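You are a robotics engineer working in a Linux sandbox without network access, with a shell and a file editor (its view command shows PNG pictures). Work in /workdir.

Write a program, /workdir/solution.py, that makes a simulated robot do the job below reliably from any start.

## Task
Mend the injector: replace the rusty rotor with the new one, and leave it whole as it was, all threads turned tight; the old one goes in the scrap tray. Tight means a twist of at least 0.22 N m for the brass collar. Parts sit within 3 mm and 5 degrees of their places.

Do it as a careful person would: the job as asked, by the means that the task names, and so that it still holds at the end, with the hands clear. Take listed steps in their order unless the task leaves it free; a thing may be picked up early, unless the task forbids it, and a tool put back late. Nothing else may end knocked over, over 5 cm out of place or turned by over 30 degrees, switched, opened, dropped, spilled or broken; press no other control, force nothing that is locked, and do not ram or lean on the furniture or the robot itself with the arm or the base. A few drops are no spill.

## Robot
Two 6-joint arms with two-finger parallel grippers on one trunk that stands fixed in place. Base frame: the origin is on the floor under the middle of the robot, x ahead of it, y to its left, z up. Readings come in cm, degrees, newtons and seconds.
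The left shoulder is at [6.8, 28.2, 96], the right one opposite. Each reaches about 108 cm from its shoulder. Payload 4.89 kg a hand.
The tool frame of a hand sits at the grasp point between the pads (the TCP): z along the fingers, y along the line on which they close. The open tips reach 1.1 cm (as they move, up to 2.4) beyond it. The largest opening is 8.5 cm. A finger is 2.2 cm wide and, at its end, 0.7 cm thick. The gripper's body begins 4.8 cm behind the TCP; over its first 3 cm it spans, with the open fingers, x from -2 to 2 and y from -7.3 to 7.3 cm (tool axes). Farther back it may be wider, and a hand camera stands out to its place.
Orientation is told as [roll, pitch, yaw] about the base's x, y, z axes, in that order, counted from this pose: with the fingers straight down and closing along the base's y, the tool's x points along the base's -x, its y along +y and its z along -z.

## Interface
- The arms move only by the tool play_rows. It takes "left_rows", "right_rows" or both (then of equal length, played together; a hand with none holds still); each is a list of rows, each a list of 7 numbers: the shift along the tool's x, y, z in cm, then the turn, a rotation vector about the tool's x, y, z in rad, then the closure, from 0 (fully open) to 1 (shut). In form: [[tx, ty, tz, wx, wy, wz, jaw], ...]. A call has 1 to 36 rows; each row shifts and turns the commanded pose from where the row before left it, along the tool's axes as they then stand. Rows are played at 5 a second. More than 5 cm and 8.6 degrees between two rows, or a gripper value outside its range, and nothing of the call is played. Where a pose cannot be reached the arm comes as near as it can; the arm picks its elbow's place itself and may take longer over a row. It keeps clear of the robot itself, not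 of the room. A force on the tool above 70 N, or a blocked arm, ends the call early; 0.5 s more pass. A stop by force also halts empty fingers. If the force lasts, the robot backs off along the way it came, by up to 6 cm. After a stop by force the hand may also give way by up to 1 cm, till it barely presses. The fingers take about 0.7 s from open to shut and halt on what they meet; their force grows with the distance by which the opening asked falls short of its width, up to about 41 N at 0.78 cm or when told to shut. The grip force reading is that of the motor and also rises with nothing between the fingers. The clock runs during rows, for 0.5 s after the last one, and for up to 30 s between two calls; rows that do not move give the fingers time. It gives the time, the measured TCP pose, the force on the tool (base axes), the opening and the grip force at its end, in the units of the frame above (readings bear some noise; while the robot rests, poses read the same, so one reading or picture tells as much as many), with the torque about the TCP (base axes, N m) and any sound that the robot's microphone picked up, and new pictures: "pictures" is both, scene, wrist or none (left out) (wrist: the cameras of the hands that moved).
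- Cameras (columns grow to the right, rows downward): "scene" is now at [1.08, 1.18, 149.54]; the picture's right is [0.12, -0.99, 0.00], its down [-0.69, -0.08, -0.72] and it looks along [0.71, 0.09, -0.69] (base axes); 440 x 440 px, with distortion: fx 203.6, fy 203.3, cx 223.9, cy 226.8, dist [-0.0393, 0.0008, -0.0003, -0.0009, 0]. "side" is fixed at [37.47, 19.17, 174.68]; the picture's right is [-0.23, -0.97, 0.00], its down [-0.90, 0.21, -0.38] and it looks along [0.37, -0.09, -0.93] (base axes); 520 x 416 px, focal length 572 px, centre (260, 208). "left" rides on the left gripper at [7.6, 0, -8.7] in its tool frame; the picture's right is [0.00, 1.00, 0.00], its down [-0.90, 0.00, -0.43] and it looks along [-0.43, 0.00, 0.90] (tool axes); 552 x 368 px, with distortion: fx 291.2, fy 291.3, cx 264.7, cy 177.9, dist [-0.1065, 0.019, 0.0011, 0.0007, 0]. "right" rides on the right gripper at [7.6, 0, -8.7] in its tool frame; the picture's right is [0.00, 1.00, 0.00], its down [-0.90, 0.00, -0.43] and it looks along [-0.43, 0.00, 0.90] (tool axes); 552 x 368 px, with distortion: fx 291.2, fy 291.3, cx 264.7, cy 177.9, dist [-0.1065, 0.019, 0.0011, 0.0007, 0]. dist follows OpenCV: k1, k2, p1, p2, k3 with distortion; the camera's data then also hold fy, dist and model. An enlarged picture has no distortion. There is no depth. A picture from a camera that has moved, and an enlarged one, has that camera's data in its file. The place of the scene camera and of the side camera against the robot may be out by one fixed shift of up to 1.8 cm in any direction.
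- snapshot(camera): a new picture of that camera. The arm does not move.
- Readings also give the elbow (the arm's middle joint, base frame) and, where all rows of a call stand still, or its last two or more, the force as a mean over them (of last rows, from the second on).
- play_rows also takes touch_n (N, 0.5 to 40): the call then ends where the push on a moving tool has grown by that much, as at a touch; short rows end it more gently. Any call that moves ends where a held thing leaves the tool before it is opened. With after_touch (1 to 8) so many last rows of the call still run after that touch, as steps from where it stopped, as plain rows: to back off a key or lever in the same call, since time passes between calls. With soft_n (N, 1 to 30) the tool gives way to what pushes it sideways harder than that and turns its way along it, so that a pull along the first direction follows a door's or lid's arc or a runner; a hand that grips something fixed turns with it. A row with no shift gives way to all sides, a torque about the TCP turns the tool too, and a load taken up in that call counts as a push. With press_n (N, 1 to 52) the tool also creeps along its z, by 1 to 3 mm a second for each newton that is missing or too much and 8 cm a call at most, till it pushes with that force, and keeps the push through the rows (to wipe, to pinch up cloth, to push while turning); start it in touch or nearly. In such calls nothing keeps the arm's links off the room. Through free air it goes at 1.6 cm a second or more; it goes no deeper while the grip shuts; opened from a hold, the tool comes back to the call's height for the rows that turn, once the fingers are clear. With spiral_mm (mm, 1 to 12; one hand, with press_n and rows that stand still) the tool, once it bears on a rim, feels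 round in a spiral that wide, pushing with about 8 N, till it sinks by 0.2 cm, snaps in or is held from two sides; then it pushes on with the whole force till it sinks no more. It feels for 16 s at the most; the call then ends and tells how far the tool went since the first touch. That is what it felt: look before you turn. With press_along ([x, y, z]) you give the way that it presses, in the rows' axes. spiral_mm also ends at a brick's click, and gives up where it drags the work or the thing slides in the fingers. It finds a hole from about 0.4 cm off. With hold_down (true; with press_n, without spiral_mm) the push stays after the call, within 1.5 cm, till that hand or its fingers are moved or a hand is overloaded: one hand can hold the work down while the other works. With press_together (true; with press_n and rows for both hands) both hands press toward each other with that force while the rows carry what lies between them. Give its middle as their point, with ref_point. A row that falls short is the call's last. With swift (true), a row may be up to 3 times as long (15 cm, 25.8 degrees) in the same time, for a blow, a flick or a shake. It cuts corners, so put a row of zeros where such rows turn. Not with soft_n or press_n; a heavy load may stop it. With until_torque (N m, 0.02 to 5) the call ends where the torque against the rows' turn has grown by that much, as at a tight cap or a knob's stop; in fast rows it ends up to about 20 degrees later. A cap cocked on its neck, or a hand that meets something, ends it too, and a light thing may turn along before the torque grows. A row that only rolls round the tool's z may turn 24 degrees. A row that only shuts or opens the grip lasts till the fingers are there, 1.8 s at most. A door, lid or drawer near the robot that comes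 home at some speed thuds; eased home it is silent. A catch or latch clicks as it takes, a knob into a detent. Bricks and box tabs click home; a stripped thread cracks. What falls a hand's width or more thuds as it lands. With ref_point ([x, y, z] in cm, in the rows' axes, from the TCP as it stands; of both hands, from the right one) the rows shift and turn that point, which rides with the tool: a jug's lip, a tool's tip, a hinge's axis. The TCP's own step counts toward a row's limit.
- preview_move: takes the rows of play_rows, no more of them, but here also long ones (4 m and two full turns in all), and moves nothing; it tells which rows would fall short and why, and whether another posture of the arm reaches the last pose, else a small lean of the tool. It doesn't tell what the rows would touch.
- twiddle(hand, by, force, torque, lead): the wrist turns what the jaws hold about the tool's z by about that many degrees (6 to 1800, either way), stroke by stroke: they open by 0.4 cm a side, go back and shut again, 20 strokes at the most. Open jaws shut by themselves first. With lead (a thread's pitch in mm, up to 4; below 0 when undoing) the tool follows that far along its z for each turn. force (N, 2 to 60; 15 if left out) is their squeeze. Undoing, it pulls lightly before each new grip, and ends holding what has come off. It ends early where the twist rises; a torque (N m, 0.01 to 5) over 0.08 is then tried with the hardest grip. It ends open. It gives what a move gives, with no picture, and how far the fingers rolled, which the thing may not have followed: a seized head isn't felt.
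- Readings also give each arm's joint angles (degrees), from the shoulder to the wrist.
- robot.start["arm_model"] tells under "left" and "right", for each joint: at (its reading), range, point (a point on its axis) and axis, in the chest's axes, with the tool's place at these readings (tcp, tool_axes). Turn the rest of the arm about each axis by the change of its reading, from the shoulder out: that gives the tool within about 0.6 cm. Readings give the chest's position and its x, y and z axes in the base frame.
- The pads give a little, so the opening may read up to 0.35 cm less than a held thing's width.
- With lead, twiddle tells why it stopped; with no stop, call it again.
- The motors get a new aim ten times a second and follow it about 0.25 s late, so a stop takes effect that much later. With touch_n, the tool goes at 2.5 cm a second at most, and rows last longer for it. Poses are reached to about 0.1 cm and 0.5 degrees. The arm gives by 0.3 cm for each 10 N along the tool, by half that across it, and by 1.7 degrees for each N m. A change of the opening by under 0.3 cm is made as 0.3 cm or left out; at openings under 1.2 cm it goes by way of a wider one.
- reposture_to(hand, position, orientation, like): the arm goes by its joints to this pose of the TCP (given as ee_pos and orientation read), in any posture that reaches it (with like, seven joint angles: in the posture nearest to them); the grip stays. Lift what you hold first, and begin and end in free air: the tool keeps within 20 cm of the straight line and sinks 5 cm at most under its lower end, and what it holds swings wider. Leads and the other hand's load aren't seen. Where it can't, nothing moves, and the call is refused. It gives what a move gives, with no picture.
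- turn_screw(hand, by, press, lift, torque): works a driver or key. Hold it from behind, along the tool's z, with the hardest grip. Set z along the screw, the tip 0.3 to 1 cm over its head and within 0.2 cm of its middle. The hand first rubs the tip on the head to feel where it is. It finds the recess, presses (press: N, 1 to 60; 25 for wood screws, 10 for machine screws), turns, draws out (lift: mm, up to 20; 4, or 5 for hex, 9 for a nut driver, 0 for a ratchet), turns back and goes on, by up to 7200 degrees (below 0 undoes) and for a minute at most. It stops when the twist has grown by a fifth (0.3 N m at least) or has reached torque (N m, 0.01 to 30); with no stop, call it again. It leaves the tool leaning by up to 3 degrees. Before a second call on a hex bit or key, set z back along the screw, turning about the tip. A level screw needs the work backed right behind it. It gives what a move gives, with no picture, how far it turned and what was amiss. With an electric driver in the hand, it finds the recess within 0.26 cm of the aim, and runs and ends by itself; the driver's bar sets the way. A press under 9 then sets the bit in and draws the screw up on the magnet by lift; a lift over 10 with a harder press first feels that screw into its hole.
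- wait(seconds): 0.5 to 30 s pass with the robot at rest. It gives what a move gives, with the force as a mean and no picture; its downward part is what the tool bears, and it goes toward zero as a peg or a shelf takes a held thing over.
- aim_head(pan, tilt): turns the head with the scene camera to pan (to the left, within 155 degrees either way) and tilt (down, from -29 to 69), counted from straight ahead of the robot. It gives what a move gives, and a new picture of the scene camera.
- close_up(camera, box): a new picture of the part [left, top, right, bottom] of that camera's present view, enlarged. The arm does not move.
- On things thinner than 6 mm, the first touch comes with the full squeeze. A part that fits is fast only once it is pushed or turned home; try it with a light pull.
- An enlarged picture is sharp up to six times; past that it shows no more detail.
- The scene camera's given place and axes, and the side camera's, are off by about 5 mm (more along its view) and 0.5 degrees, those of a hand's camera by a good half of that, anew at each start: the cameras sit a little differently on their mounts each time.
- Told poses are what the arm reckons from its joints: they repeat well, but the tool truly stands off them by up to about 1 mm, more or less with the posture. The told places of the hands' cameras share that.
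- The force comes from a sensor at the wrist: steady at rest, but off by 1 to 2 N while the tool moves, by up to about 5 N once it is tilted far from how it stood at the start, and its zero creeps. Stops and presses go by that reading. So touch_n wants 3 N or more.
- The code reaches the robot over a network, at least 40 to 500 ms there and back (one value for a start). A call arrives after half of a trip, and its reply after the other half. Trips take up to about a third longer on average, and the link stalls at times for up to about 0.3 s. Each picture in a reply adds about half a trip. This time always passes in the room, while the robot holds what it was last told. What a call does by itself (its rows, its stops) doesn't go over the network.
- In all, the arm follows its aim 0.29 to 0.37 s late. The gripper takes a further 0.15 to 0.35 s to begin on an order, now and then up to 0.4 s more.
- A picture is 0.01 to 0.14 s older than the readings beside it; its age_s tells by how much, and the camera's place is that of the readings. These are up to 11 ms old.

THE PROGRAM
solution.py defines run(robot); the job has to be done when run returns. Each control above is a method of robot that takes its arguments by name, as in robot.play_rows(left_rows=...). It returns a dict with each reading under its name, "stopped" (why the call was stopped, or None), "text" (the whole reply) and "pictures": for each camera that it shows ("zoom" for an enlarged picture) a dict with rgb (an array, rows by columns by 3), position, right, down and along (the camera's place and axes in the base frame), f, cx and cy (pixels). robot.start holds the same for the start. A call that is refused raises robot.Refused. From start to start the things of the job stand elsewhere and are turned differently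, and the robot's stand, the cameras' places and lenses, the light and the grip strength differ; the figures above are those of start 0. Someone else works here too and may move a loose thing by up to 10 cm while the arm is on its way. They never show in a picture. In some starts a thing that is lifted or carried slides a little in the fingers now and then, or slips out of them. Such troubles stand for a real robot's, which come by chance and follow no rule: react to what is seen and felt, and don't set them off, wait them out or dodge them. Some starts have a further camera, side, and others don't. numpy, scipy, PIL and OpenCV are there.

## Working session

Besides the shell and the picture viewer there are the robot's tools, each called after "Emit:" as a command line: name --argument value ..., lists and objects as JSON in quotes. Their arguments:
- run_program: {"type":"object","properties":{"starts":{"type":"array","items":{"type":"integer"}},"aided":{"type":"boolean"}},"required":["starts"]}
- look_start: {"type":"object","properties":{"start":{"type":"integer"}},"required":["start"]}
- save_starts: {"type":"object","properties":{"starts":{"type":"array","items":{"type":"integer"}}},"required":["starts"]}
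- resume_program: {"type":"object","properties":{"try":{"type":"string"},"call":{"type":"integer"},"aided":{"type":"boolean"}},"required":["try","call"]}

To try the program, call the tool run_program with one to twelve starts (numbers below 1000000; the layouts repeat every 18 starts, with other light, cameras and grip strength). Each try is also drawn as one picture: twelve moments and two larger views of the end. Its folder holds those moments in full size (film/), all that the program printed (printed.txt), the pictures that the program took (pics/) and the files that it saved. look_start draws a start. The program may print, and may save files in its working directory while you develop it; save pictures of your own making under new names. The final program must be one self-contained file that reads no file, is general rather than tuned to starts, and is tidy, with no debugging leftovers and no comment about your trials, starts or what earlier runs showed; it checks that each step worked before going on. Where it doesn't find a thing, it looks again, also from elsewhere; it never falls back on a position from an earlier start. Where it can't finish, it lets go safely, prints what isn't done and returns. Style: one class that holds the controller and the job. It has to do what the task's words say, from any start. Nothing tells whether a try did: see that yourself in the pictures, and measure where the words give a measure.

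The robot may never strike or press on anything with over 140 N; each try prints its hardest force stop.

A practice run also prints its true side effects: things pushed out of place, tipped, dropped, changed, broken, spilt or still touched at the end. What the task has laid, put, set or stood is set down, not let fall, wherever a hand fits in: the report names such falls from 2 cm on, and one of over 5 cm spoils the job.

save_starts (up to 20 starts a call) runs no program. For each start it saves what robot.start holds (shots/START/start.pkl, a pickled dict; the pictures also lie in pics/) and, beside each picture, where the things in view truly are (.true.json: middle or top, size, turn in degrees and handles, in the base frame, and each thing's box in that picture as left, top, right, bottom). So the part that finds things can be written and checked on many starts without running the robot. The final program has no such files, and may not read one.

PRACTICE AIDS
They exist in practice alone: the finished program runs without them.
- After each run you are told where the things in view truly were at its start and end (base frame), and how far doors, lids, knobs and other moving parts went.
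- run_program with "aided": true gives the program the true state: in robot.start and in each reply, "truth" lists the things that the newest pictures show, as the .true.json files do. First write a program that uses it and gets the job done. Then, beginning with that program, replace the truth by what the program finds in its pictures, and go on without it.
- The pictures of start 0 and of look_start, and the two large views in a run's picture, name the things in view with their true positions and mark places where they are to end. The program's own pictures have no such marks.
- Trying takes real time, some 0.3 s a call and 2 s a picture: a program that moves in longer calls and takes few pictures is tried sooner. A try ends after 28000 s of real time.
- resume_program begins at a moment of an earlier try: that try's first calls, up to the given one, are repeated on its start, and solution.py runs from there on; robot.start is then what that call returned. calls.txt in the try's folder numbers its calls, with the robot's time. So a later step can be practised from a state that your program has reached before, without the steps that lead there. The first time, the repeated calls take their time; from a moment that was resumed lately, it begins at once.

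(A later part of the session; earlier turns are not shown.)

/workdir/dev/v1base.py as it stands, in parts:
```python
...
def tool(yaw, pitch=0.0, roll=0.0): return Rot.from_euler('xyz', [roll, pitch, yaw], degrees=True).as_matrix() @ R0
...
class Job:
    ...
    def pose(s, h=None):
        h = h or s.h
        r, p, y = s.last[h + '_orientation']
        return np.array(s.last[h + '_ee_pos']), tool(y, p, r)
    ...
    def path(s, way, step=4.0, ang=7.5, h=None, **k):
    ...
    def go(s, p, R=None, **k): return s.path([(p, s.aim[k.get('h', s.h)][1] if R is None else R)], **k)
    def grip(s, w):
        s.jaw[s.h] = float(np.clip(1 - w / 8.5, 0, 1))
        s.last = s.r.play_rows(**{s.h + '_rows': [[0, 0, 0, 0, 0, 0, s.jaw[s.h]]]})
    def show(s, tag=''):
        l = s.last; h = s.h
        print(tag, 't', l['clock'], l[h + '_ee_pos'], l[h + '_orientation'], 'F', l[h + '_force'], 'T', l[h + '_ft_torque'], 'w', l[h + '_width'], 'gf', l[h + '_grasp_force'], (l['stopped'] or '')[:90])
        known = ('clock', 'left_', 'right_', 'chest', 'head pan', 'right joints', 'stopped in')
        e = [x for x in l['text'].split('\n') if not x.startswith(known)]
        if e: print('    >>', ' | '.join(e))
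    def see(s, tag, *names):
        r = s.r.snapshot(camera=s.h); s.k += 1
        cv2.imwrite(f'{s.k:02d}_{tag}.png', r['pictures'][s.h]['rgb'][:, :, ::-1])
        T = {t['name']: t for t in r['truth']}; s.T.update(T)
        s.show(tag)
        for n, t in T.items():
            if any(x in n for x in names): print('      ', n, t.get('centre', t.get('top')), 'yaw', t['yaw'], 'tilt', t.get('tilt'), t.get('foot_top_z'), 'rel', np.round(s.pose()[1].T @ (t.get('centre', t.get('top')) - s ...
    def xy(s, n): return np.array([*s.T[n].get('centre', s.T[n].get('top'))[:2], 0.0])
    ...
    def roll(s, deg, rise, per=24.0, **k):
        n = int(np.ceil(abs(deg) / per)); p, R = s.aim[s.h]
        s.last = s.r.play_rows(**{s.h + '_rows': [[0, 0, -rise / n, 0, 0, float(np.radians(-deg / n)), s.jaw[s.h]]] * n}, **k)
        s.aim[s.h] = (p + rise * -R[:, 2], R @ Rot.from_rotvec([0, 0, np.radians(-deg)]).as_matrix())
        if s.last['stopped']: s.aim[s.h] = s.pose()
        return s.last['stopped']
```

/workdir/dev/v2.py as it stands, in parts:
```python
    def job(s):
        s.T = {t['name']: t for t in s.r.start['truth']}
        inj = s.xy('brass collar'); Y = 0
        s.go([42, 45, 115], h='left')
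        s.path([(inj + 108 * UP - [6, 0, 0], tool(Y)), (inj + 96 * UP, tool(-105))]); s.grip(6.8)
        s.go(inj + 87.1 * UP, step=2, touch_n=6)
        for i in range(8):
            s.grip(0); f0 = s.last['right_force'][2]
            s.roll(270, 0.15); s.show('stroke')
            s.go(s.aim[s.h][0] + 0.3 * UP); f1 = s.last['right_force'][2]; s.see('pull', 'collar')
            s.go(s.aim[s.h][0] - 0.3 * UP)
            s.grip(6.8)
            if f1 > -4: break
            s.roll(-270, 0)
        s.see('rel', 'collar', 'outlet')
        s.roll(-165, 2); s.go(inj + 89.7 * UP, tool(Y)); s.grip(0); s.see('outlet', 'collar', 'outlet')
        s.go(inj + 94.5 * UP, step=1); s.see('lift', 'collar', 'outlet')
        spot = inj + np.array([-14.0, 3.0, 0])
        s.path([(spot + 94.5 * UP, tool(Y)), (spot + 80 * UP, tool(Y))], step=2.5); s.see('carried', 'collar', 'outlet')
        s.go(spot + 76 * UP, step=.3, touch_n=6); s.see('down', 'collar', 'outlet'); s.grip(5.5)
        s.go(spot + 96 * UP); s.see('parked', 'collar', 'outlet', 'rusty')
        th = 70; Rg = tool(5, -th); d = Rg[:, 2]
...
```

Emit:
run_program --starts '[0]' --aided true

```text
start 0: the program crashed; ended at 34 s after 19 calls; force stops 0; side effects: none; picture: runs/009_start0/film.png
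truly, at the start (base frame, cm): new rotor middle [64.0, -6.7, 79.6], turned -135.0 degrees; injector outlet middle [74.2, 4.2, 88.6], turned -135.0 degrees; brass collar middle [74.2, 4.2, 85.7], turned -135.0 degrees; worm scrap top [72.8, 23.3, 74.4], turned -133.0 degrees; scrap tray middle [72.8, 23.3, 75.7], turned -133.0 degrees
truly, at the end (base frame, cm): new rotor middle [64.0, -6.7, 79.6], turned -135.0 degrees; injector outlet middle [74.2, 4.2, 88.6], turned -135.0 degrees; brass collar middle [74.2, 4.2, 86.0], turned 46.0 degrees; worm scrap top [72.8, 23.3, 74.4], turned -133.0 degrees; injector leaflet middle [88.1, -6.6, 87.3], turned -135.0 degrees; scrap tray middle [72.8, 23.3, 75.7], turned -133.0 degrees; air vent middle [99.8, 29.0, 77.8], turned -135.0 degrees; blue thermometer middle [94.8, 34.0, 75.6], turned -135.0 degrees; red thermometer middle [89.9, 38.9, 75.6], turned -135.0 degrees; flow meter middle [104.9, 32.2, 77.7], turned -135.0 degrees; flow meter middle [100.9, 36.1, 77.7], turned -135.0 degrees; flow meter middle [97.0, 40.1, 77.7], turned -135.0 degrees
stroke t 18.2 [74.15, 4.31, 87.28] [0.0, -0.1, 165.3] F [-3.3, 2.0, 0.6] T [0.0, -0.02, -0.04] w 5.52 gf 41.2 
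pull t 19.1 [74.16, 4.31, 87.28] [0.1, -0.2, 165.4] F [-1.9, 2.8, -4.9] T [0.02, -0.05, -0.05] w 5.52 gf 40.5 
       brass collar [74.2, 4.2, 85.9] yaw 136.0 tilt 0 [84.8, 87.0] rel [0.1 0.1 1.4]
stroke t 29.9 [74.14, 4.29, 87.4] [-0.1, -0.1, 165.3] F [-3.2, 1.9, 0.3] T [-0.03, 0.0, -0.04] w 5.59 gf 40.5 
pull t 30.8 [74.14, 4.29, 87.4] [-0.1, -0.1, 165.4] F [-2.2, 2.5, -3.7] T [0.01, -0.01, -0.07] w 5.59 gf 40.4 
       brass collar [74.2, 4.2, 86.0] yaw 46.0 tilt 0 [84.9, 87.1] rel [0.1 0.1 1.4]
rel t 33.5 [74.14, 4.29, 87.4] [-0.1, -0.1, 165.6] F [0.3, -0.1, -0.5] T [0.0, 0.04, 0.0] w 6.83 gf 0.0 
       injector outlet [74.2, 4.2, 88.6] yaw -135.0 tilt 0 [85.8, 91.4] rel [ 0.1  0.1 -1.2]
       brass collar [74.2, 4.2, 86.0] yaw 46.0 tilt 0 [84.9, 87.1] rel [0.1 0.1 1.4]
Traceback (most recent call last):
  File "solution.py", line 130, in run
    try: j.job()
         ~~~~~^^
  File "solution.py", line 83, in job
    s.roll(-165, 2); s.go(inj + 89.7 * UP, tool(Y)); s.grip(0); s.see('outlet', 'collar', 'outlet')
    ~~~~~~^^^^^^^^^
  File "solution.py", line 64, in roll
    s.last = s.r.play_rows(**{s.h + '_rows': [[0, 0, -rise / n, 0, 0, float(np.radians(-deg / n)), s.jaw[s.h]]] * n}, **k)
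             ~~~~~~~~~~~~~^^^^^^^^^^^^^^^^^^^^^^^^^^^^^^^^^^^^^^^^^^^^^^^^^^^^^^^^^^^^^^^^^^^^^^^^^^^^^^^^^^^^^^^^^^^^^^^^
Refused: row 1 steps farther than a row can; nothing moved
```

```bash
cd /workdir; grep -E -A1 '^(stroke|pull|pre|rusty|pulled|over|laid|left|run|free|grip|fine|LOST|REACH|STOP)' runs/009_start0/printed.txt | grep -v '^--' | cut -c1-150 | sed 's/ rel .*//' | paste -sd' ' | sed 's/ \(stroke\|pull\|pre\|rusty t\|over\|laid\|left\|run\|free\|grip\|fine\|LOST\|REACH\|STOP\)/\n\1/g; s/  */ /g' | cut -c1-210
```

```text
stroke t 18.2 [74.15, 4.31, 87.28] [0.0, -0.1, 165.3] F [-3.3, 2.0, 0.6] T [0.0, -0.02, -0.04] w 5.52 gf 41.2 
pull t 19.1 [74.16, 4.31, 87.28] [0.1, -0.2, 165.4] F [-1.9, 2.8, -4.9] T [0.02, -0.05, -0.05] w 5.52 gf 40.5 brass collar [74.2, 4.2, 85.9] yaw 136.0 tilt 0 [84.8, 87.0]
stroke t 29.9 [74.14, 4.29, 87.4] [-0.1, -0.1, 165.3] F [-3.2, 1.9, 0.3] T [-0.03, 0.0, -0.04] w 5.59 gf 40.5 
pull t 30.8 [74.14, 4.29, 87.4] [-0.1, -0.1, 165.4] F [-2.2, 2.5, -3.7] T [0.01, -0.01, -0.07] w 5.59 gf 40.4 brass collar [74.2, 4.2, 86.0] yaw 46.0 tilt 0 [84.9, 87.1]
```

```bash
cd /workdir; python3 - <<'EOF'
s=open('/workdir/dev/v2.py').read()
s=s.replace("""            s.go(s.aim[s.h][0] + 0.3 * UP); f1 = s.last['right_force'][2]; s.see('pull', 'collar')
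            s.go(s.aim[s.h][0] - 0.3 * UP)
            s.grip(6.8)
            if f1 > -4: break
""","""            z0 = s.pose()[0][2]; rise = 0
            if i >= 3:
                s.go(s.aim[s.h][0] + 0.5 * UP); rise = s.pose()[0][2] - z0; s.see('pull', 'collar')
                s.go(s.aim[s.h][0] - 0.5 * UP)
            s.grip(6.8)
            if rise > 0.35: break
""").replace("s.roll(-165, 2);","s.roll(-165, 0);")
open('/workdir/dev/v2.py','w').write(s)
EOF
cat dev/v1base.py dev/v2.py > solution.py
cat > dev/lg.sh <<'EOF'
#!/bin/bash
# usage: lg.sh rundir regex  -> one line per tag
awk '/^[A-Za-z]/{if(l)print l; l=$0; next}{l=l" |"$0}END{print l}' $1/printed.txt | sed 's/  */ /g; s/stopped in row [0-9]* (right hand): //; s/the force on the tool changed by as much as was asked; the/TOUCH/; s/brass //g; s/injector //g' | grep -E "^($2)"
EOF
chmod +x dev/lg.sh
```

```text
(no output)
```

Emit:
run_program --starts '[0]' --aided true

```text
start 0: the program ran to its end; ended at 121 s after 70 calls; force stops 0; side effects: none; picture: runs/010_start0/film.png
truly, at the start (base frame, cm): new rotor middle [64.0, -6.7, 79.6], turned -135.0 degrees; injector outlet middle [74.2, 4.2, 88.6], turned -135.0 degrees; brass collar middle [74.2, 4.2, 85.7], turned -135.0 degrees; worm scrap top [72.8, 23.3, 74.4], turned -133.0 degrees; scrap tray middle [72.8, 23.3, 75.7], turned -133.0 degrees
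truly, at the end (base frame, cm): new rotor middle [64.0, -6.7, 79.6], turned -135.0 degrees; injector outlet middle [60.3, 7.3, 76.8], turned -135.0 degrees; brass collar middle [60.3, 7.2, 75.1], turned 136.0 degrees; rusty rotor middle [72.9, 23.3, 75.4], turned 152.0 degrees; worm scrap top [72.8, 23.3, 74.4], turned -133.0 degrees; injector leaflet middle [88.1, -6.6, 87.3], turned -135.0 degrees; scrap tray middle [72.8, 23.3, 75.7], turned -133.0 degrees
7, -2.9] T [0.06, 0.05, 0.03] w 1.77 gf 40.7 
       rusty rotor [72.9, 23.2, 83.6] yaw 143.0 tilt 83 [81.5, 85.7] rel [4.7 0.1 3.4]
       scrap tray [72.8, 23.3, 75.7] yaw -133.0 tilt 0 [74.0, 77.5] rel [ 2.1 -0.  10.8]
laid t 101.4 [70.14, 18.28, 77.22] [0.0, 20.4, -117.9] F [0.1, -0.8, -2.9] T [0.06, 0.04, 0.01] w 1.77 gf 40.1 stopped in row 12 (right hand): the force on the tool changed by as much as was asked; the
       rusty rotor [72.9, 23.2, 76.0] yaw 147.0 tilt 87 [74.2, 77.7] rel [4.9 0.1 3.1]
       scrap tray [72.8, 23.3, 75.7] yaw -133.0 tilt 0 [74.0, 77.5] rel [4.8 0.  3.4]
left t 104.1 [70.2, 18.31, 89.3] [0.0, 19.9, -117.9] F [0.2, -0.9, -1.0] T [0.17, 0.01, 0.01] w 3.29 gf 0.0 
       rusty rotor [72.9, 23.3, 75.4] yaw 152.0 tilt 90 [74.0, 76.9] rel [ 0.6  0.1 15. ]
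       scrap tray [72.8, 23.3, 75.7] yaw -133.0 tilt 0 [74.0, 77.5] rel [ 0.7 -0.  14.7]
new t 108.8 [64.0, -6.6, 91.24] [-0.4, 0.2, -0.4] F [-0.5, 0.1, 0.8] T [-0.02, -0.08, 0.02] w 3.29 gf 0.0 
       new rotor [64.0, -6.7, 79.6] yaw -135.0 tilt 0 [74.0, 85.2] rel [-0.  -0.  11.6]
newgrip t 113.8 [64.03, -6.64, 86.16] [-0.3, 0.1, 0.1] F [0.7, 0.1, 0.4] T [0.02, 0.08, 0.01] w 1.79 gf 40.6 
       new rotor [64.0, -6.7, 79.6] yaw -135.0 tilt 0 [74.0, 85.2] rel [ 0.  -0.   6.6]
STOP t 115.4 [64.01, -6.62, 94.93] [-0.4, 0.1, 0.1] F [0.3, -0.2, -0.6] T [0.01, 0.04, 0.0] w 0.0 gf 32.4 stopped in row 5 (right hand): the held thing left the tool; the commanded pose is now the
LOST t 115.4 [64.01, -6.62, 94.93] [-0.4, 0.1, 0.1] F [0.3, -0.2, -0.6] T [0.01, 0.04, 0.0] w 0.0 gf 32.4 stopped in row 5 (right hand): the held thing left the tool; the commanded pose is now the
       new rotor [63.9, -6.7, 79.6] yaw -135.0 tilt 1 [74.0, 85.2] rel [ 0.1  0.  15.3]
       injector outlet [60.3, 7.3, 76.8] yaw -135.0 tilt 0 [74.0, 79.6] rel [ 3.7 14.1 18. ]
       brass collar [60.3, 7.2, 75.1] yaw 136.0 tilt 0 [74.0, 76.2] rel [ 3.7 14.  19.7]
       rusty rotor [72.9, 23.3, 75.4] yaw 152.0 tilt 90 [74.0, 76.9] rel [-9.  30.  19.3]
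LOST2 t 119.1 [63.99, -6.61, 94.92] [-0.4, 0.1, 0.1] F [0.4, 0.0, -0.8] T [-0.01, 0.06, 0.0] w 0.0 gf 32.5 
       new rotor [64.0, -6.7, 79.6] yaw -135.0 tilt 0 [74.0, 85.2] rel [-0.   0.  15.3]
       injector outlet [60.3, 7.3, 76.8] yaw -135.0 tilt 0 [74.0, 79.6] rel [ 3.6 14.  18. ]
       brass collar [60.3, 7.2, 75.1] yaw 136.0 tilt 0 [74.0, 76.2] rel [ 3.6 14.  19.7]
       rusty rotor [72.9, 23.3, 75.4] yaw 152.0 tilt 90 [74.0, 76.9] rel [-9.  30.  19.3]
```

```bash
cd /workdir; dev/lg.sh runs/010_start0 'pull|pre|rusty|over|laid|left|run|free|grip|fine|LOST|REACH|STOP' | sed 's/| scrap tray.*//' | cut -c1-230
```

```text
pull t 49.0 [74.21, 4.28, 87.97] [0.0, -0.1, 165.2] F [-0.6, 1.3, -2.7] T [0.02, 0.07, -0.03] w 5.59 gf 40.3 | collar [74.3, 4.1, 86.7] yaw -134.0 tilt 0 [85.6, 87.8] rel [0.1 0.2 1.3]
pull t 60.5 [74.19, 4.3, 88.06] [0.0, -0.2, 165.3] F [-2.1, 0.1, -2.7] T [0.06, 0.08, 0.0] w 5.57 gf 40.6 | collar [74.3, 4.2, 86.8] yaw 135.0 tilt 0 [85.7, 87.9] rel [0.1 0.1 1.3]
pre t 83.1 [68.39, 3.65, 90.01] [0.0, -69.9, 5.0] F [-1.7, 0.8, -1.5] T [0.01, -0.26, -0.13] w 4.49 gf 0.0 | rusty rotor [74.2, 4.2, 82.6] yaw -135.0 tilt 0 [77.0, 88.2] rel [5. 0. 8.]
rusty t 88.1 [73.03, 4.05, 88.22] [0.1, -69.9, 5.0] F [-2.5, 1.1, -1.3] T [0.06, -0.27, -0.05] w 1.77 gf 40.5 | rusty rotor [74.3, 4.2, 82.6] yaw -135.0 tilt 1 [77.0, 88.2] rel [4.8 0. 3.1]
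pulled t 90.3 [73.12, 4.05, 98.71] [-0.1, -69.8, 5.1] F [-1.4, 0.0, -3.5] T [0.05, -0.24, -0.04] w 1.77 gf 40.8 | rusty rotor [74.3, 4.1, 93.1] yaw -135.0 tilt 1 [87.5, 98.8] rel [ 4.9 -0. 3. ] 
over t 97.2 [70.17, 18.31, 85.12] [0.1, 20.1, -117.9] F [0.2, -0.7, -2.9] T [0.06, 0.05, 0.03] w 1.77 gf 40.7 | rusty rotor [72.9, 23.2, 83.6] yaw 143.0 tilt 83 [81.5, 85.7] rel [4.7 0.1 3.4] 
laid t 101.4 [70.14, 18.28, 77.22] [0.0, 20.4, -117.9] F [0.1, -0.8, -2.9] T [0.06, 0.04, 0.01] w 1.77 gf 40.1 TOUCH | rusty rotor [72.9, 23.2, 76.0] yaw 147.0 tilt 87 [74.2, 77.7] rel [4.9 0.1 3.1] 
left t 104.1 [70.2, 18.31, 89.3] [0.0, 19.9, -117.9] F [0.2, -0.9, -1.0] T [0.17, 0.01, 0.01] w 3.29 gf 0.0 | rusty rotor [72.9, 23.3, 75.4] yaw 152.0 tilt 90 [74.0, 76.9] rel [ 0.6 0.1 15. ] 
STOP t 115.4 [64.01, -6.62, 94.93] [-0.4, 0.1, 0.1] F [0.3, -0.2, -0.6] T [0.01, 0.04, 0.0] w 0.0 gf 32.4 the held thing left the tool; the commanded pose is now the
LOST t 115.4 [64.01, -6.62, 94.93] [-0.4, 0.1, 0.1] F [0.3, -0.2, -0.6] T [0.01, 0.04, 0.0] w 0.0 gf 32.4 the held thing left the tool; the commanded pose is now the | new rotor [63.9, -6.7, 79.6] yaw -135.0 tilt 1 [74.0, 85.2] re
LOST2 t 119.1 [63.99, -6.61, 94.92] [-0.4, 0.1, 0.1] F [0.4, 0.0, -0.8] T [-0.01, 0.06, 0.0] w 0.0 gf 32.5 | new rotor [64.0, -6.7, 79.6] yaw -135.0 tilt 0 [74.0, 85.2] rel [-0. 0. 15.3] | outlet [60.3, 7.3, 76.8] yaw -135.0 tilt 
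```

```bash
cd /workdir
cat > dev/v3.py <<'EOF'
    def unscrew(s):
        inj = s.inj
        s.path([(inj + 108 * UP - [6, 0, 0], tool(0)), (inj + 96 * UP, tool(-105))]); s.grip(6.8)
        s.go(inj + 87.1 * UP, step=2, touch_n=6)
        for i in range(8):
            s.grip(0)
            s.roll(270, 0.15); s.show('stroke')
            z0 = s.pose()[0][2]; rise = 0
            if i >= 3:
                s.go(s.aim[s.h][0] + 0.5 * UP); rise = s.pose()[0][2] - z0; s.show('pull')
                s.go(s.aim[s.h][0] - 0.5 * UP)
            s.grip(6.8)
            if rise > 0.35: break
            s.roll(-270, 0)
        s.roll(-165, 0)
    def fetch(s, name, dz):
        p = s.xy(name); z = s.T[name]['foot_top_z'][1]
        s.go(s.aim[s.h][0] * [1, 1, 0] + max(96, s.aim[s.h][0][2]) * UP); s.grip(6.5)
        s.path([(p + 96 * UP, tool(0)), (p + (z + 5) * UP, tool(0))]); s.see('above', name); p2 = s.xy(name)
        if np.linalg.norm(p2 - p) > .5: print('MOVED', name, p, p2)
        s.go(p2 + (z + 5) * UP); s.go(p2 + (z + dz) * UP, step=2, touch_n=5); s.grip(0); s.see('gripped', name, 'collar')
        return p2
    def park(s):
        p = s.fetch('injector outlet', -1.3); spot = s.inj + [-14.0, 3.0, 0]
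        if np.linalg.norm(p - s.inj) > 3: s.grip(6); return
        s.go(p + 94.9 * UP, step=1); s.see('lift', 'collar', 'outlet')
        s.path([(spot + 94.9 * UP, tool(0)), (spot + 80.5 * UP, tool(0))], step=2.5); s.see('carried', 'collar', 'outlet')
        s.go(spot + 76 * UP, step=.3, touch_n=6); s.see('down', 'collar', 'outlet'); s.grip(5.5)
        s.go(spot + 96 * UP); s.see('parked', 'collar', 'outlet', 'rusty')
    def scrap(s):
        inj = s.xy('rusty rotor'); top = s.T['rusty rotor']['foot_top_z'][1]
        th = 70; Rg = tool(5, -th); d = Rg[:, 2]
        g = inj + (top - 0.35) * UP - 1.2 * d
        s.grip(4.5)
        s.path([(g - 5 * d + 6 * UP, Rg), (g - 5 * d, Rg)])
        s.go(g, step=1, touch_n=5); s.grip(0); s.see('rusty', 'rusty')
        s.go(g + 10.5 * UP, step=1.5); s.see('pulled', 'rusty', 'scrap tray')
        tray = s.xy('worm scrap'); a = s.T['worm scrap']['yaw'] + 180 + 15
        off = Rg.T @ (inj + (top - 5.6) * UP - g)
        Rl = tool(a - 180, 90 - th)
        way = [(inj + np.array([-4, 7, 97]), tool(-10, -40)), (inj + np.array([-6, 11, 90]), tool(-50, 90 - th)), (tray + 84 * UP - Rl @ off, Rl)]
        s.path(way, step=2.5, ang=6); s.see('over', 'rusty', 'scrap tray')
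        t2 = s.xy('worm scrap')
        if np.linalg.norm(t2 - tray) > .5: print('MOVED tray', tray, t2)
        s.go(t2 + 80 * UP - Rl @ off)
        s.go(t2 + 74 * UP - Rl @ off, step=.4, touch_n=4); s.see('laid', 'rusty', 'scrap tray')
        s.grip(3.3); s.go(s.aim[s.h][0] + 12 * UP); s.see('left', 'rusty', 'scrap tray')
        s.go(inj + np.array([-8, 6, 98]), tool(-60))
    def insert(s):
        inj = s.inj; rot = s.fetch('new rotor', 0.7)
        s.go(rot + 99.5 * UP, step=2); s.see('newup', 'new')
        s.go(inj + 99.5 * UP, step=2.5); s.see('newover', 'new')
        s.go(inj + 87.5 * UP, step=.5, touch_n=5); s.see('newin', 'new')
        if s.pose()[0][2] > 90.5: print('JAM'); raise SystemExit
        s.grip(5.5); s.go(inj + 95 * UP); s.see('newdone', 'new', 'outlet')
    def back(s):
        inj = s.inj; spot = s.fetch('injector outlet', -1.2)
        s.go(spot + 95.2 * UP, step=2); s.see('outletup', 'collar', 'outlet')
        s.go(inj + 95.2 * UP, step=2.5); s.see('outletover', 'collar', 'outlet')
        s.go(inj + 89 * UP, step=.4, touch_n=6); s.see('outletin', 'collar', 'outlet')
        s.grip(6.8)
    def screw(s):
        inj = s.inj
        s.go(inj + 91 * UP, tool(0)); s.roll(165, 0); s.go(inj + 87.6 * UP, step=1, touch_n=5); s.see('collar2', 'collar', 'outlet')
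        for i in range(7):
            s.grip(0)
            stop = s.roll(-270, -0.15, per=16, until_torque=0.12); s.see('run', 'collar')
            if stop: break
            s.grip(6.8); s.roll(270, 0)
        s.grip(6.8); s.roll(60, 0); s.see('free', 'collar'); s.grip(0); s.see('grip', 'collar')
        for i in range(FINE):
            s.roll(-8, 0, per=4); s.see('fine', 'collar')
            if abs(s.last['right_ft_torque'][2]) > LIMIT: break
        s.grip(8.5); s.go(inj + 105 * UP); s.see('end', 'collar', 'outlet', 'rotor')
    def job(s):
        s.T = {t['name']: t for t in s.r.start['truth']}
        s.inj = s.xy('brass collar')
        s.go([42, 45, 115], h='left')
        s.unscrew()
        for step, name in ((s.park, 'injector outlet'), (s.scrap, 'rusty rotor'), (s.insert, 'new rotor'), (s.back, 'injector outlet')):
            for k in range(4):
                try: step(); break
                except Lost:
                    s.see('LOST', 'collar', 'outlet', 'rotor')
                    s.last = s.r.wait(seconds=2); s.grip(8.5)
                    s.go(s.aim[s.h][0] * [1, 1, 0] + 104 * UP); s.go(s.inj + [-5, 0, 104], tool(0)); s.see('LOST2', 'collar', 'outlet', 'rotor')
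                    if s.T[name]['tilt'] > 5: return
        s.screw()
FINE, LIMIT = 12, 0.33
def run(robot):
    try: Job(robot).job()
    except SystemExit: pass
EOF
cat dev/v1base.py dev/v3.py > solution.py
```

```text
(no output)
```

Emit:
run_program --starts '[1,2,3,4,5,6,7,8,9,10,11,12]' --aided true

```text
start 1: the program ran to its end; ended at 241 s after 125 calls; force stops 0; side effects: none; picture: runs/011_start1/film.png
truly, at the start (base frame, cm): new rotor middle [64.0, -13.8, 79.6], turned -135.0 degrees; injector outlet middle [74.2, -2.8, 88.6], turned -135.0 degrees; brass collar middle [74.2, -2.8, 85.7], turned -135.0 degrees; worm scrap top [72.8, 16.2, 74.4], turned -133.0 degrees
truly, at the end (base frame, cm): new rotor middle [74.2, -2.8, 82.6], turned -135.0 degrees; injector outlet middle [74.3, -2.8, 88.6], turned -133.0 degrees; brass collar middle [74.2, -2.8, 85.7], turned 141.0 degrees; rusty rotor middle [72.9, 16.0, 75.4], turned 152.0 degrees; worm scrap top [72.9, 16.3, 74.4], turned -133.0 degrees; injector leaflet middle [94.3, -13.7, 87.3], turned -141.0 degrees; scrap tray middle [72.9, 16.3, 75.7], turned -133.0 degrees; air vent middle [99.8, 22.0, 77.8], turned -135.0 degrees
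nd): the force on the tool changed by as much as was asked; the
       injector outlet [74.3, -2.8, 88.6] yaw -133.0 tilt 0 [85.8, 91.5] rel [-0.1  0.   1.8]
       brass collar [74.2, -2.8, 86.3] yaw 132.0 tilt 0 [85.2, 87.4] rel [-0.   0.   4.1]
collar2 t 178.4 [74.17, -2.72, 87.56] [0.1, 0.1, 165.1] F [0.0, 0.5, 1.1] T [-0.08, -0.01, 0.03] w 6.8 gf 0.1 
       injector outlet [74.3, -2.8, 88.6] yaw -133.0 tilt 0 [85.8, 91.4] rel [ 0.1  0.  -1. ]
       brass collar [74.2, -2.8, 86.3] yaw 132.0 tilt 0 [85.2, 87.4] rel [0.  0.1 1.3]
run t 187.3 [74.31, -3.12, 87.48] [0.3, -0.3, -105.1] F [4.5, -8.8, 3.2] T [-0.23, 0.0, 0.05] w 5.56 gf 30.8 
       brass collar [74.2, -2.8, 86.2] yaw -138.0 tilt 0 [85.1, 87.3] rel [ 0.3 -0.2  1.3]
run t 200.8 [74.34, -3.08, 87.31] [0.0, -0.4, -105.0] F [3.5, -7.8, 0.9] T [-0.29, -0.03, 0.05] w 5.51 gf 30.3 
       brass collar [74.2, -2.8, 86.0] yaw -49.0 tilt 0 [84.9, 87.1] rel [ 0.2 -0.2  1.3]
run t 215.0 [74.3, -3.13, 87.1] [0.2, -0.3, -104.9] F [1.0, -9.1, 0.5] T [-0.25, -0.07, 0.04] w 5.59 gf 31.2 
       brass collar [74.2, -2.8, 85.9] yaw 41.0 tilt 0 [84.8, 87.0] rel [ 0.3 -0.2  1.2]
run t 229.4 [74.38, -3.01, 86.96] [0.0, -0.4, -83.7] F [0.4, 0.6, 1.1] T [-0.16, 0.0, -0.22] w 5.43 gf 29.9 stopped in row 17 (right hand): the torque grew by the amount asked; the commanded pose is
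       brass collar [74.2, -2.8, 85.7] yaw 148.0 tilt 0 [84.6, 86.8] rel [ 0.2 -0.2  1.3]
free t 232.7 [74.38, -3.0, 86.95] [-0.3, -0.4, -23.0] F [-0.7, 0.1, 0.0] T [-0.01, -0.1, 0.01] w 6.83 gf 0.1 
       brass collar [74.2, -2.8, 85.7] yaw 148.0 tilt 0 [84.6, 86.8] rel [0.3 0.1 1.2]
grip t 235.1 [74.41, -2.93, 86.98] [-0.2, -0.3, -23.1] F [2.1, 4.3, 0.1] T [-0.04, -0.21, -0.01] w 5.59 gf 32.2 
       brass collar [74.2, -2.8, 85.7] yaw 148.0 tilt 0 [84.6, 86.8] rel [0.3 0.  1.3]
fine t 236.7 [74.41, -2.94, 86.98] [-0.1, -0.3, -30.3] F [3.2, 4.5, -0.4] T [-0.16, 0.01, 0.35] w 5.59 gf 31.6 
       brass collar [74.2, -2.8, 85.7] yaw 141.0 tilt 0 [84.6, 86.8] rel [0.3 0.  1.3]
end t 240.9 [74.1, -2.84, 104.96] [-0.2, -0.2, -30.9] F [0.0, -0.1, -0.2] T [0.01, -0.02, 0.02] w 8.53 gf 0.1 
       new rotor [74.2, -2.8, 82.6] yaw -135.0 tilt 0 [77.0, 88.2] rel [ 0.   0.2 22.4]
       injector outlet [74.3, -2.8, 88.6] yaw -133.0 tilt 0 [85.8, 91.4] rel [-0.1  0.2 16.4]
       brass collar [74.2, -2.8, 85.7] yaw 141.0 tilt 0 [84.6, 86.8] rel [ 0.   0.2 19.3]
       rusty rotor [72.9, 16.0, 75.4] yaw 152.0 tilt 90 [74.1, 76.8] rel [10.8 15.7 29.5]

start 2: the program ran to its end; ended at 260 s after 127 calls; force stops 0; side effects: none; picture: runs/011_start2/film.png
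truly, at the start (base frame, cm): new rotor middle [67.5, -31.5, 79.6], turned -135.0 degrees; injector outlet middle [77.8, -20.5, 88.6], turned -135.0 degrees; brass collar middle [77.8, -20.5, 85.7], turned -135.0 degrees; worm scrap top [76.4, -1.4, 74.4], turned -133.0 degrees
truly, at the end (base frame, cm): new rotor middle [77.9, -20.5, 82.6], turned -135.0 degrees; injector outlet middle [77.9, -20.5, 88.6], turned -132.0 degrees; brass collar middle [77.8, -20.5, 85.7], turned 141.0 degrees; rusty rotor middle [76.4, -1.5, 75.4], turned 151.0 degrees; worm scrap top [76.4, -1.4, 74.4], turned -133.0 degrees; injector leaflet middle [98.8, -30.2, 87.3], turned -119.0 degrees; scrap tray middle [76.4, -1.4, 75.7], turned -133.0 degrees; air vent middle [103.3, 4.3, 77.8], turned -135.0 degrees
 tilt 0 [85.2, 87.4] rel [0.  0.  4.1]
collar2 t 194.4 [77.73, -20.51, 87.57] [0.1, 0.0, 164.9] F [0.0, -0.9, 0.6] T [0.1, 0.04, 0.02] w 6.8 gf 0.2 
       injector outlet [77.9, -20.5, 88.6] yaw -132.0 tilt 0 [85.8, 91.4] rel [ 0.2 -0.1 -1. ]
       brass collar [77.8, -20.5, 86.3] yaw 137.0 tilt 0 [85.2, 87.4] rel [ 0.1 -0.   1.3]
run t 202.5 [77.76, -20.5, 87.46] [0.1, 0.0, -104.9] F [0.3, -1.1, 0.8] T [0.15, 0.03, 0.1] w 5.48 gf 30.1 
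       brass collar [77.8, -20.5, 86.2] yaw -132.0 tilt 0 [85.1, 87.3] rel [0.  0.  1.3]
run t 215.2 [77.77, -20.52, 87.31] [0.0, 0.0, -104.6] F [0.1, -1.2, 2.0] T [0.14, -0.02, 0.07] w 5.61 gf 29.7 
       brass collar [77.8, -20.5, 86.0] yaw -42.0 tilt 0 [84.9, 87.1] rel [0.  0.  1.3]
run t 229.4 [77.77, -20.47, 87.16] [0.1, 0.0, -105.2] F [-1.2, -1.9, 4.7] T [0.16, -0.31, 0.09] w 5.48 gf 29.5 
       brass collar [77.8, -20.5, 85.9] yaw 48.0 tilt 0 [84.8, 87.0] rel [-0.   0.   1.3]
run t 244.3 [77.79, -20.51, 86.96] [0.2, 0.0, -88.0] F [-0.4, -1.2, 1.5] T [0.17, -0.11, -0.16] w 5.61 gf 29.4 stopped in row 17 (right hand): the torque grew by the amount asked; the commanded pose is
       brass collar [77.8, -20.5, 85.7] yaw 156.0 tilt 0 [84.6, 86.8] rel [0.  0.  1.3]
free t 248.1 [77.79, -20.51, 86.96] [0.2, 0.0, -26.6] F [-0.1, -0.9, 1.8] T [0.09, 0.0, 0.02] w 6.83 gf 0.1 
       brass collar [77.8, -20.5, 85.7] yaw 156.0 tilt 0 [84.6, 86.8] rel [-0.   0.   1.3]
grip t 250.9 [77.79, -20.5, 86.95] [0.3, 0.0, -26.6] F [0.1, -1.3, 1.3] T [0.14, 0.01, 0.02] w 5.51 gf 29.6 
       brass collar [77.8, -20.5, 85.7] yaw 156.0 tilt 0 [84.6, 86.8] rel [-0.  -0.   1.3]
fine t 252.8 [77.79, -20.5, 86.95] [0.3, 0.0, -34.1] F [-0.3, -1.8, 0.8] T [0.21, -0.02, 0.31] w 5.51 gf 29.9 
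       brass collar [77.8, -20.5, 85.7] yaw 149.0 tilt 0 [84.6, 86.8] rel [-0.  -0.   1.3]
fine t 254.8 [77.79, -20.5, 86.95] [0.2, 0.0, -41.8] F [0.6, -1.6, 1.6] T [0.18, 0.09, 0.41] w 5.51 gf 29.7 
       brass collar [77.8, -20.5, 85.7] yaw 141.0 tilt 0 [84.6, 86.8] rel [-0.   0.   1.3]
end t 259.2 [77.78, -20.5, 105.04] [0.3, -0.1, -42.5] F [-0.2, -0.9, 1.7] T [0.12, -0.02, 0.0] w 8.51 gf 0.1 
       new rotor [77.9, -20.5, 82.6] yaw -135.0 tilt 0 [77.0, 88.2] rel [-0.  -0.  22.4]
       injector outlet [77.9, -20.5, 88.6] yaw -132.0 tilt 0 [85.8, 91.4] rel [-0.1 -0.  16.4]
       brass collar [77.8, -20.5, 85.7] yaw 141.0 tilt 0 [84.6, 86.8] rel [ 0.  -0.1 19.3]
       rusty rotor [76.4, -1.5, 75.4] yaw 151.0 tilt 90 [74.0, 76.9] rel [13.9 12.9 29.7]

start 3: the program ran to its end; ended at 221 s after 125 calls; force stops 0; side effects: none; picture: runs/011_start3/film.png
truly, at the start (base frame, cm): new rotor middle [71.1, -20.9, 79.6], turned -135.0 degrees; injector outlet middle [81.3, -9.9, 88.6], turned -135.0 degrees; brass collar middle [81.3, -9.9, 85.7], turned -135.0 degrees; worm scrap top [79.9, 9.2, 74.4], turned -133.0 degrees
truly, at the end (base frame, cm): new rotor middle [81.3, -10.0, 82.6], turned -135.0 degrees; injector outlet middle [81.3, -9.9, 88.6], turned -133.0 degrees; brass collar middle [81.3, -9.9, 85.7], turned 136.0 degrees; rusty rotor middle [80.0, 9.1, 75.4], turned 152.0 degrees; worm scrap top [79.9, 9.2, 74.4], turned -133.0 degrees; injector leaflet middle [99.9, -29.2, 87.3], turned -129.0 degrees; scrap tray middle [79.9, 9.2, 75.7], turned -133.0 degrees; air vent middle [106.8, 14.9, 77.8], turned -135.0 degrees
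e force on the tool changed by as much as was asked; the
       injector outlet [81.3, -9.9, 88.6] yaw -133.0 tilt 0 [85.8, 91.4] rel [-0.  -0.   1.7]
       brass collar [81.3, -9.9, 86.3] yaw 134.0 tilt 0 [85.2, 87.4] rel [-0. -0.  4.]
collar2 t 168.0 [81.28, -9.93, 87.64] [0.1, 0.1, 164.8] F [-0.5, 0.2, -0.3] T [-0.04, -0.08, 0.0] w 6.8 gf 0.0 
       injector outlet [81.3, -9.9, 88.6] yaw -133.0 tilt 0 [85.8, 91.4] rel [ 0. -0. -1.]
       brass collar [81.3, -9.9, 86.3] yaw 134.0 tilt 0 [85.2, 87.4] rel [ 0.  -0.   1.3]
run t 174.4 [81.3, -9.89, 87.52] [0.0, 0.0, -105.3] F [-0.9, 0.0, 3.9] T [0.01, -0.22, 0.05] w 5.51 gf 25.6 
       brass collar [81.3, -9.9, 86.2] yaw -136.0 tilt 0 [85.1, 87.3] rel [-0.   0.   1.3]
run t 186.2 [81.29, -9.89, 87.36] [0.1, 0.0, -105.1] F [-0.2, 0.1, 2.3] T [0.02, -0.1, 0.05] w 5.55 gf 26.5 
       brass collar [81.3, -9.9, 86.0] yaw -46.0 tilt 0 [84.9, 87.1] rel [-0.   0.   1.4]
run t 197.8 [81.3, -9.89, 87.16] [0.0, -0.1, -105.1] F [-0.2, 0.3, 2.7] T [-0.05, -0.04, 0.03] w 5.55 gf 26.0 
       brass collar [81.3, -9.9, 85.9] yaw 43.0 tilt 0 [84.8, 87.0] rel [-0.   0.   1.3]
run t 211.0 [81.31, -9.94, 87.01] [0.1, -0.1, -87.9] F [0.1, -1.4, 1.1] T [-0.06, 0.05, -0.34] w 5.43 gf 23.8 stopped in row 17 (right hand): the torque grew by the amount asked; the commanded pose is
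       brass collar [81.3, -9.9, 85.7] yaw 143.0 tilt 0 [84.6, 86.8] rel [ 0.  -0.   1.3]
free t 213.9 [81.29, -9.86, 87.0] [0.2, -0.1, -26.9] F [-0.3, 0.2, 0.1] T [-0.04, -0.05, -0.01] w 6.84 gf 0.2 
       brass collar [81.3, -9.9, 85.7] yaw 144.0 tilt 0 [84.6, 86.8] rel [-0.  -0.   1.3]
grip t 216.4 [81.27, -9.89, 87.01] [0.1, -0.1, -27.1] F [-0.8, 0.7, 0.2] T [-0.09, -0.1, -0.01] w 5.59 gf 25.4 
       brass collar [81.3, -9.9, 85.7] yaw 144.0 tilt 0 [84.6, 86.8] rel [-0.   0.   1.3]
fine t 217.8 [81.27, -9.89, 87.0] [0.1, -0.1, -34.3] F [-0.5, 0.2, -0.4] T [-0.05, -0.1, 0.39] w 5.59 gf 26.3 
       brass collar [81.3, -9.9, 85.7] yaw 136.0 tilt 0 [84.6, 86.8] rel [-0.   0.   1.3]
end t 221.1 [81.28, -9.89, 105.02] [0.1, -0.1, -35.0] F [-0.8, 0.2, -0.3] T [-0.05, -0.13, -0.02] w 8.51 gf 0.0 
       new rotor [81.3, -10.0, 82.6] yaw -135.0 tilt 0 [77.0, 88.2] rel [-0.  -0.1 22.4]
       injector outlet [81.3, -9.9, 88.6] yaw -133.0 tilt 0 [85.8, 91.4] rel [ 0.  -0.  16.4]
       brass collar [81.3, -9.9, 85.7] yaw 136.0 tilt 0 [84.6, 86.8] rel [ 0.  -0.  19.3]
       rusty rotor [80.0, 9.1, 75.4] yaw 152.0 tilt 90 [74.0, 76.9] rel [12.  14.8 29.6]

start 4: the program ran to its end; ended at 211 s after 119 calls; force stops 0; side effects: none; picture: runs/011_start4/film.png
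truly, at the start (base frame, cm): new rotor middle [71.1, -20.9, 79.6], turned -135.0 degrees; injector outlet middle [81.3, -9.9, 88.6], turned -135.0 degrees; brass collar middle [81.3, -9.9, 85.7], turned -135.0 degrees; worm scrap top [79.9, 9.2, 74.4], turned -133.0 degrees
truly, at the end (base frame, cm): new rotor middle [81.3, -9.9, 82.6], turned -135.0 degrees; injector outlet middle [81.3, -9.9, 88.6], turned -134.0 degrees; brass collar middle [81.3, -9.9, 85.7], turned -124.0 degrees; rusty rotor middle [80.6, 8.8, 75.4], turned -29.0 degrees; worm scrap top [79.9, 9.2, 74.4], turned -133.0 degrees; scrap tray middle [79.9, 9.2, 75.7], turned -133.0 degrees; injector leaflet middle [101.1, -30.2, 87.3], turned -130.0 degrees; air vent middle [106.8, 14.9, 77.8], turned -135.0 degrees
 row 15 (right hand): the force on the tool changed by as much as was asked; the
       injector outlet [81.3, -9.9, 88.7] yaw -134.0 tilt 0 [85.9, 91.5] rel [-0.   0.   1.7]
       brass collar [81.3, -9.9, 86.3] yaw -134.0 tilt 0 [85.2, 87.4] rel [0.  0.  4.1]
collar2 t 152.9 [81.31, -9.86, 87.6] [0.1, -0.3, 164.8] F [0.1, 0.2, -0.2] T [-0.03, 0.0, 0.01] w 6.8 gf 0.0 
       injector outlet [81.3, -9.9, 88.6] yaw -134.0 tilt 0 [85.8, 91.4] rel [-0.  0. -1.]
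       brass collar [81.3, -9.9, 86.3] yaw -134.0 tilt 0 [85.2, 87.4] rel [0.  0.  1.3]
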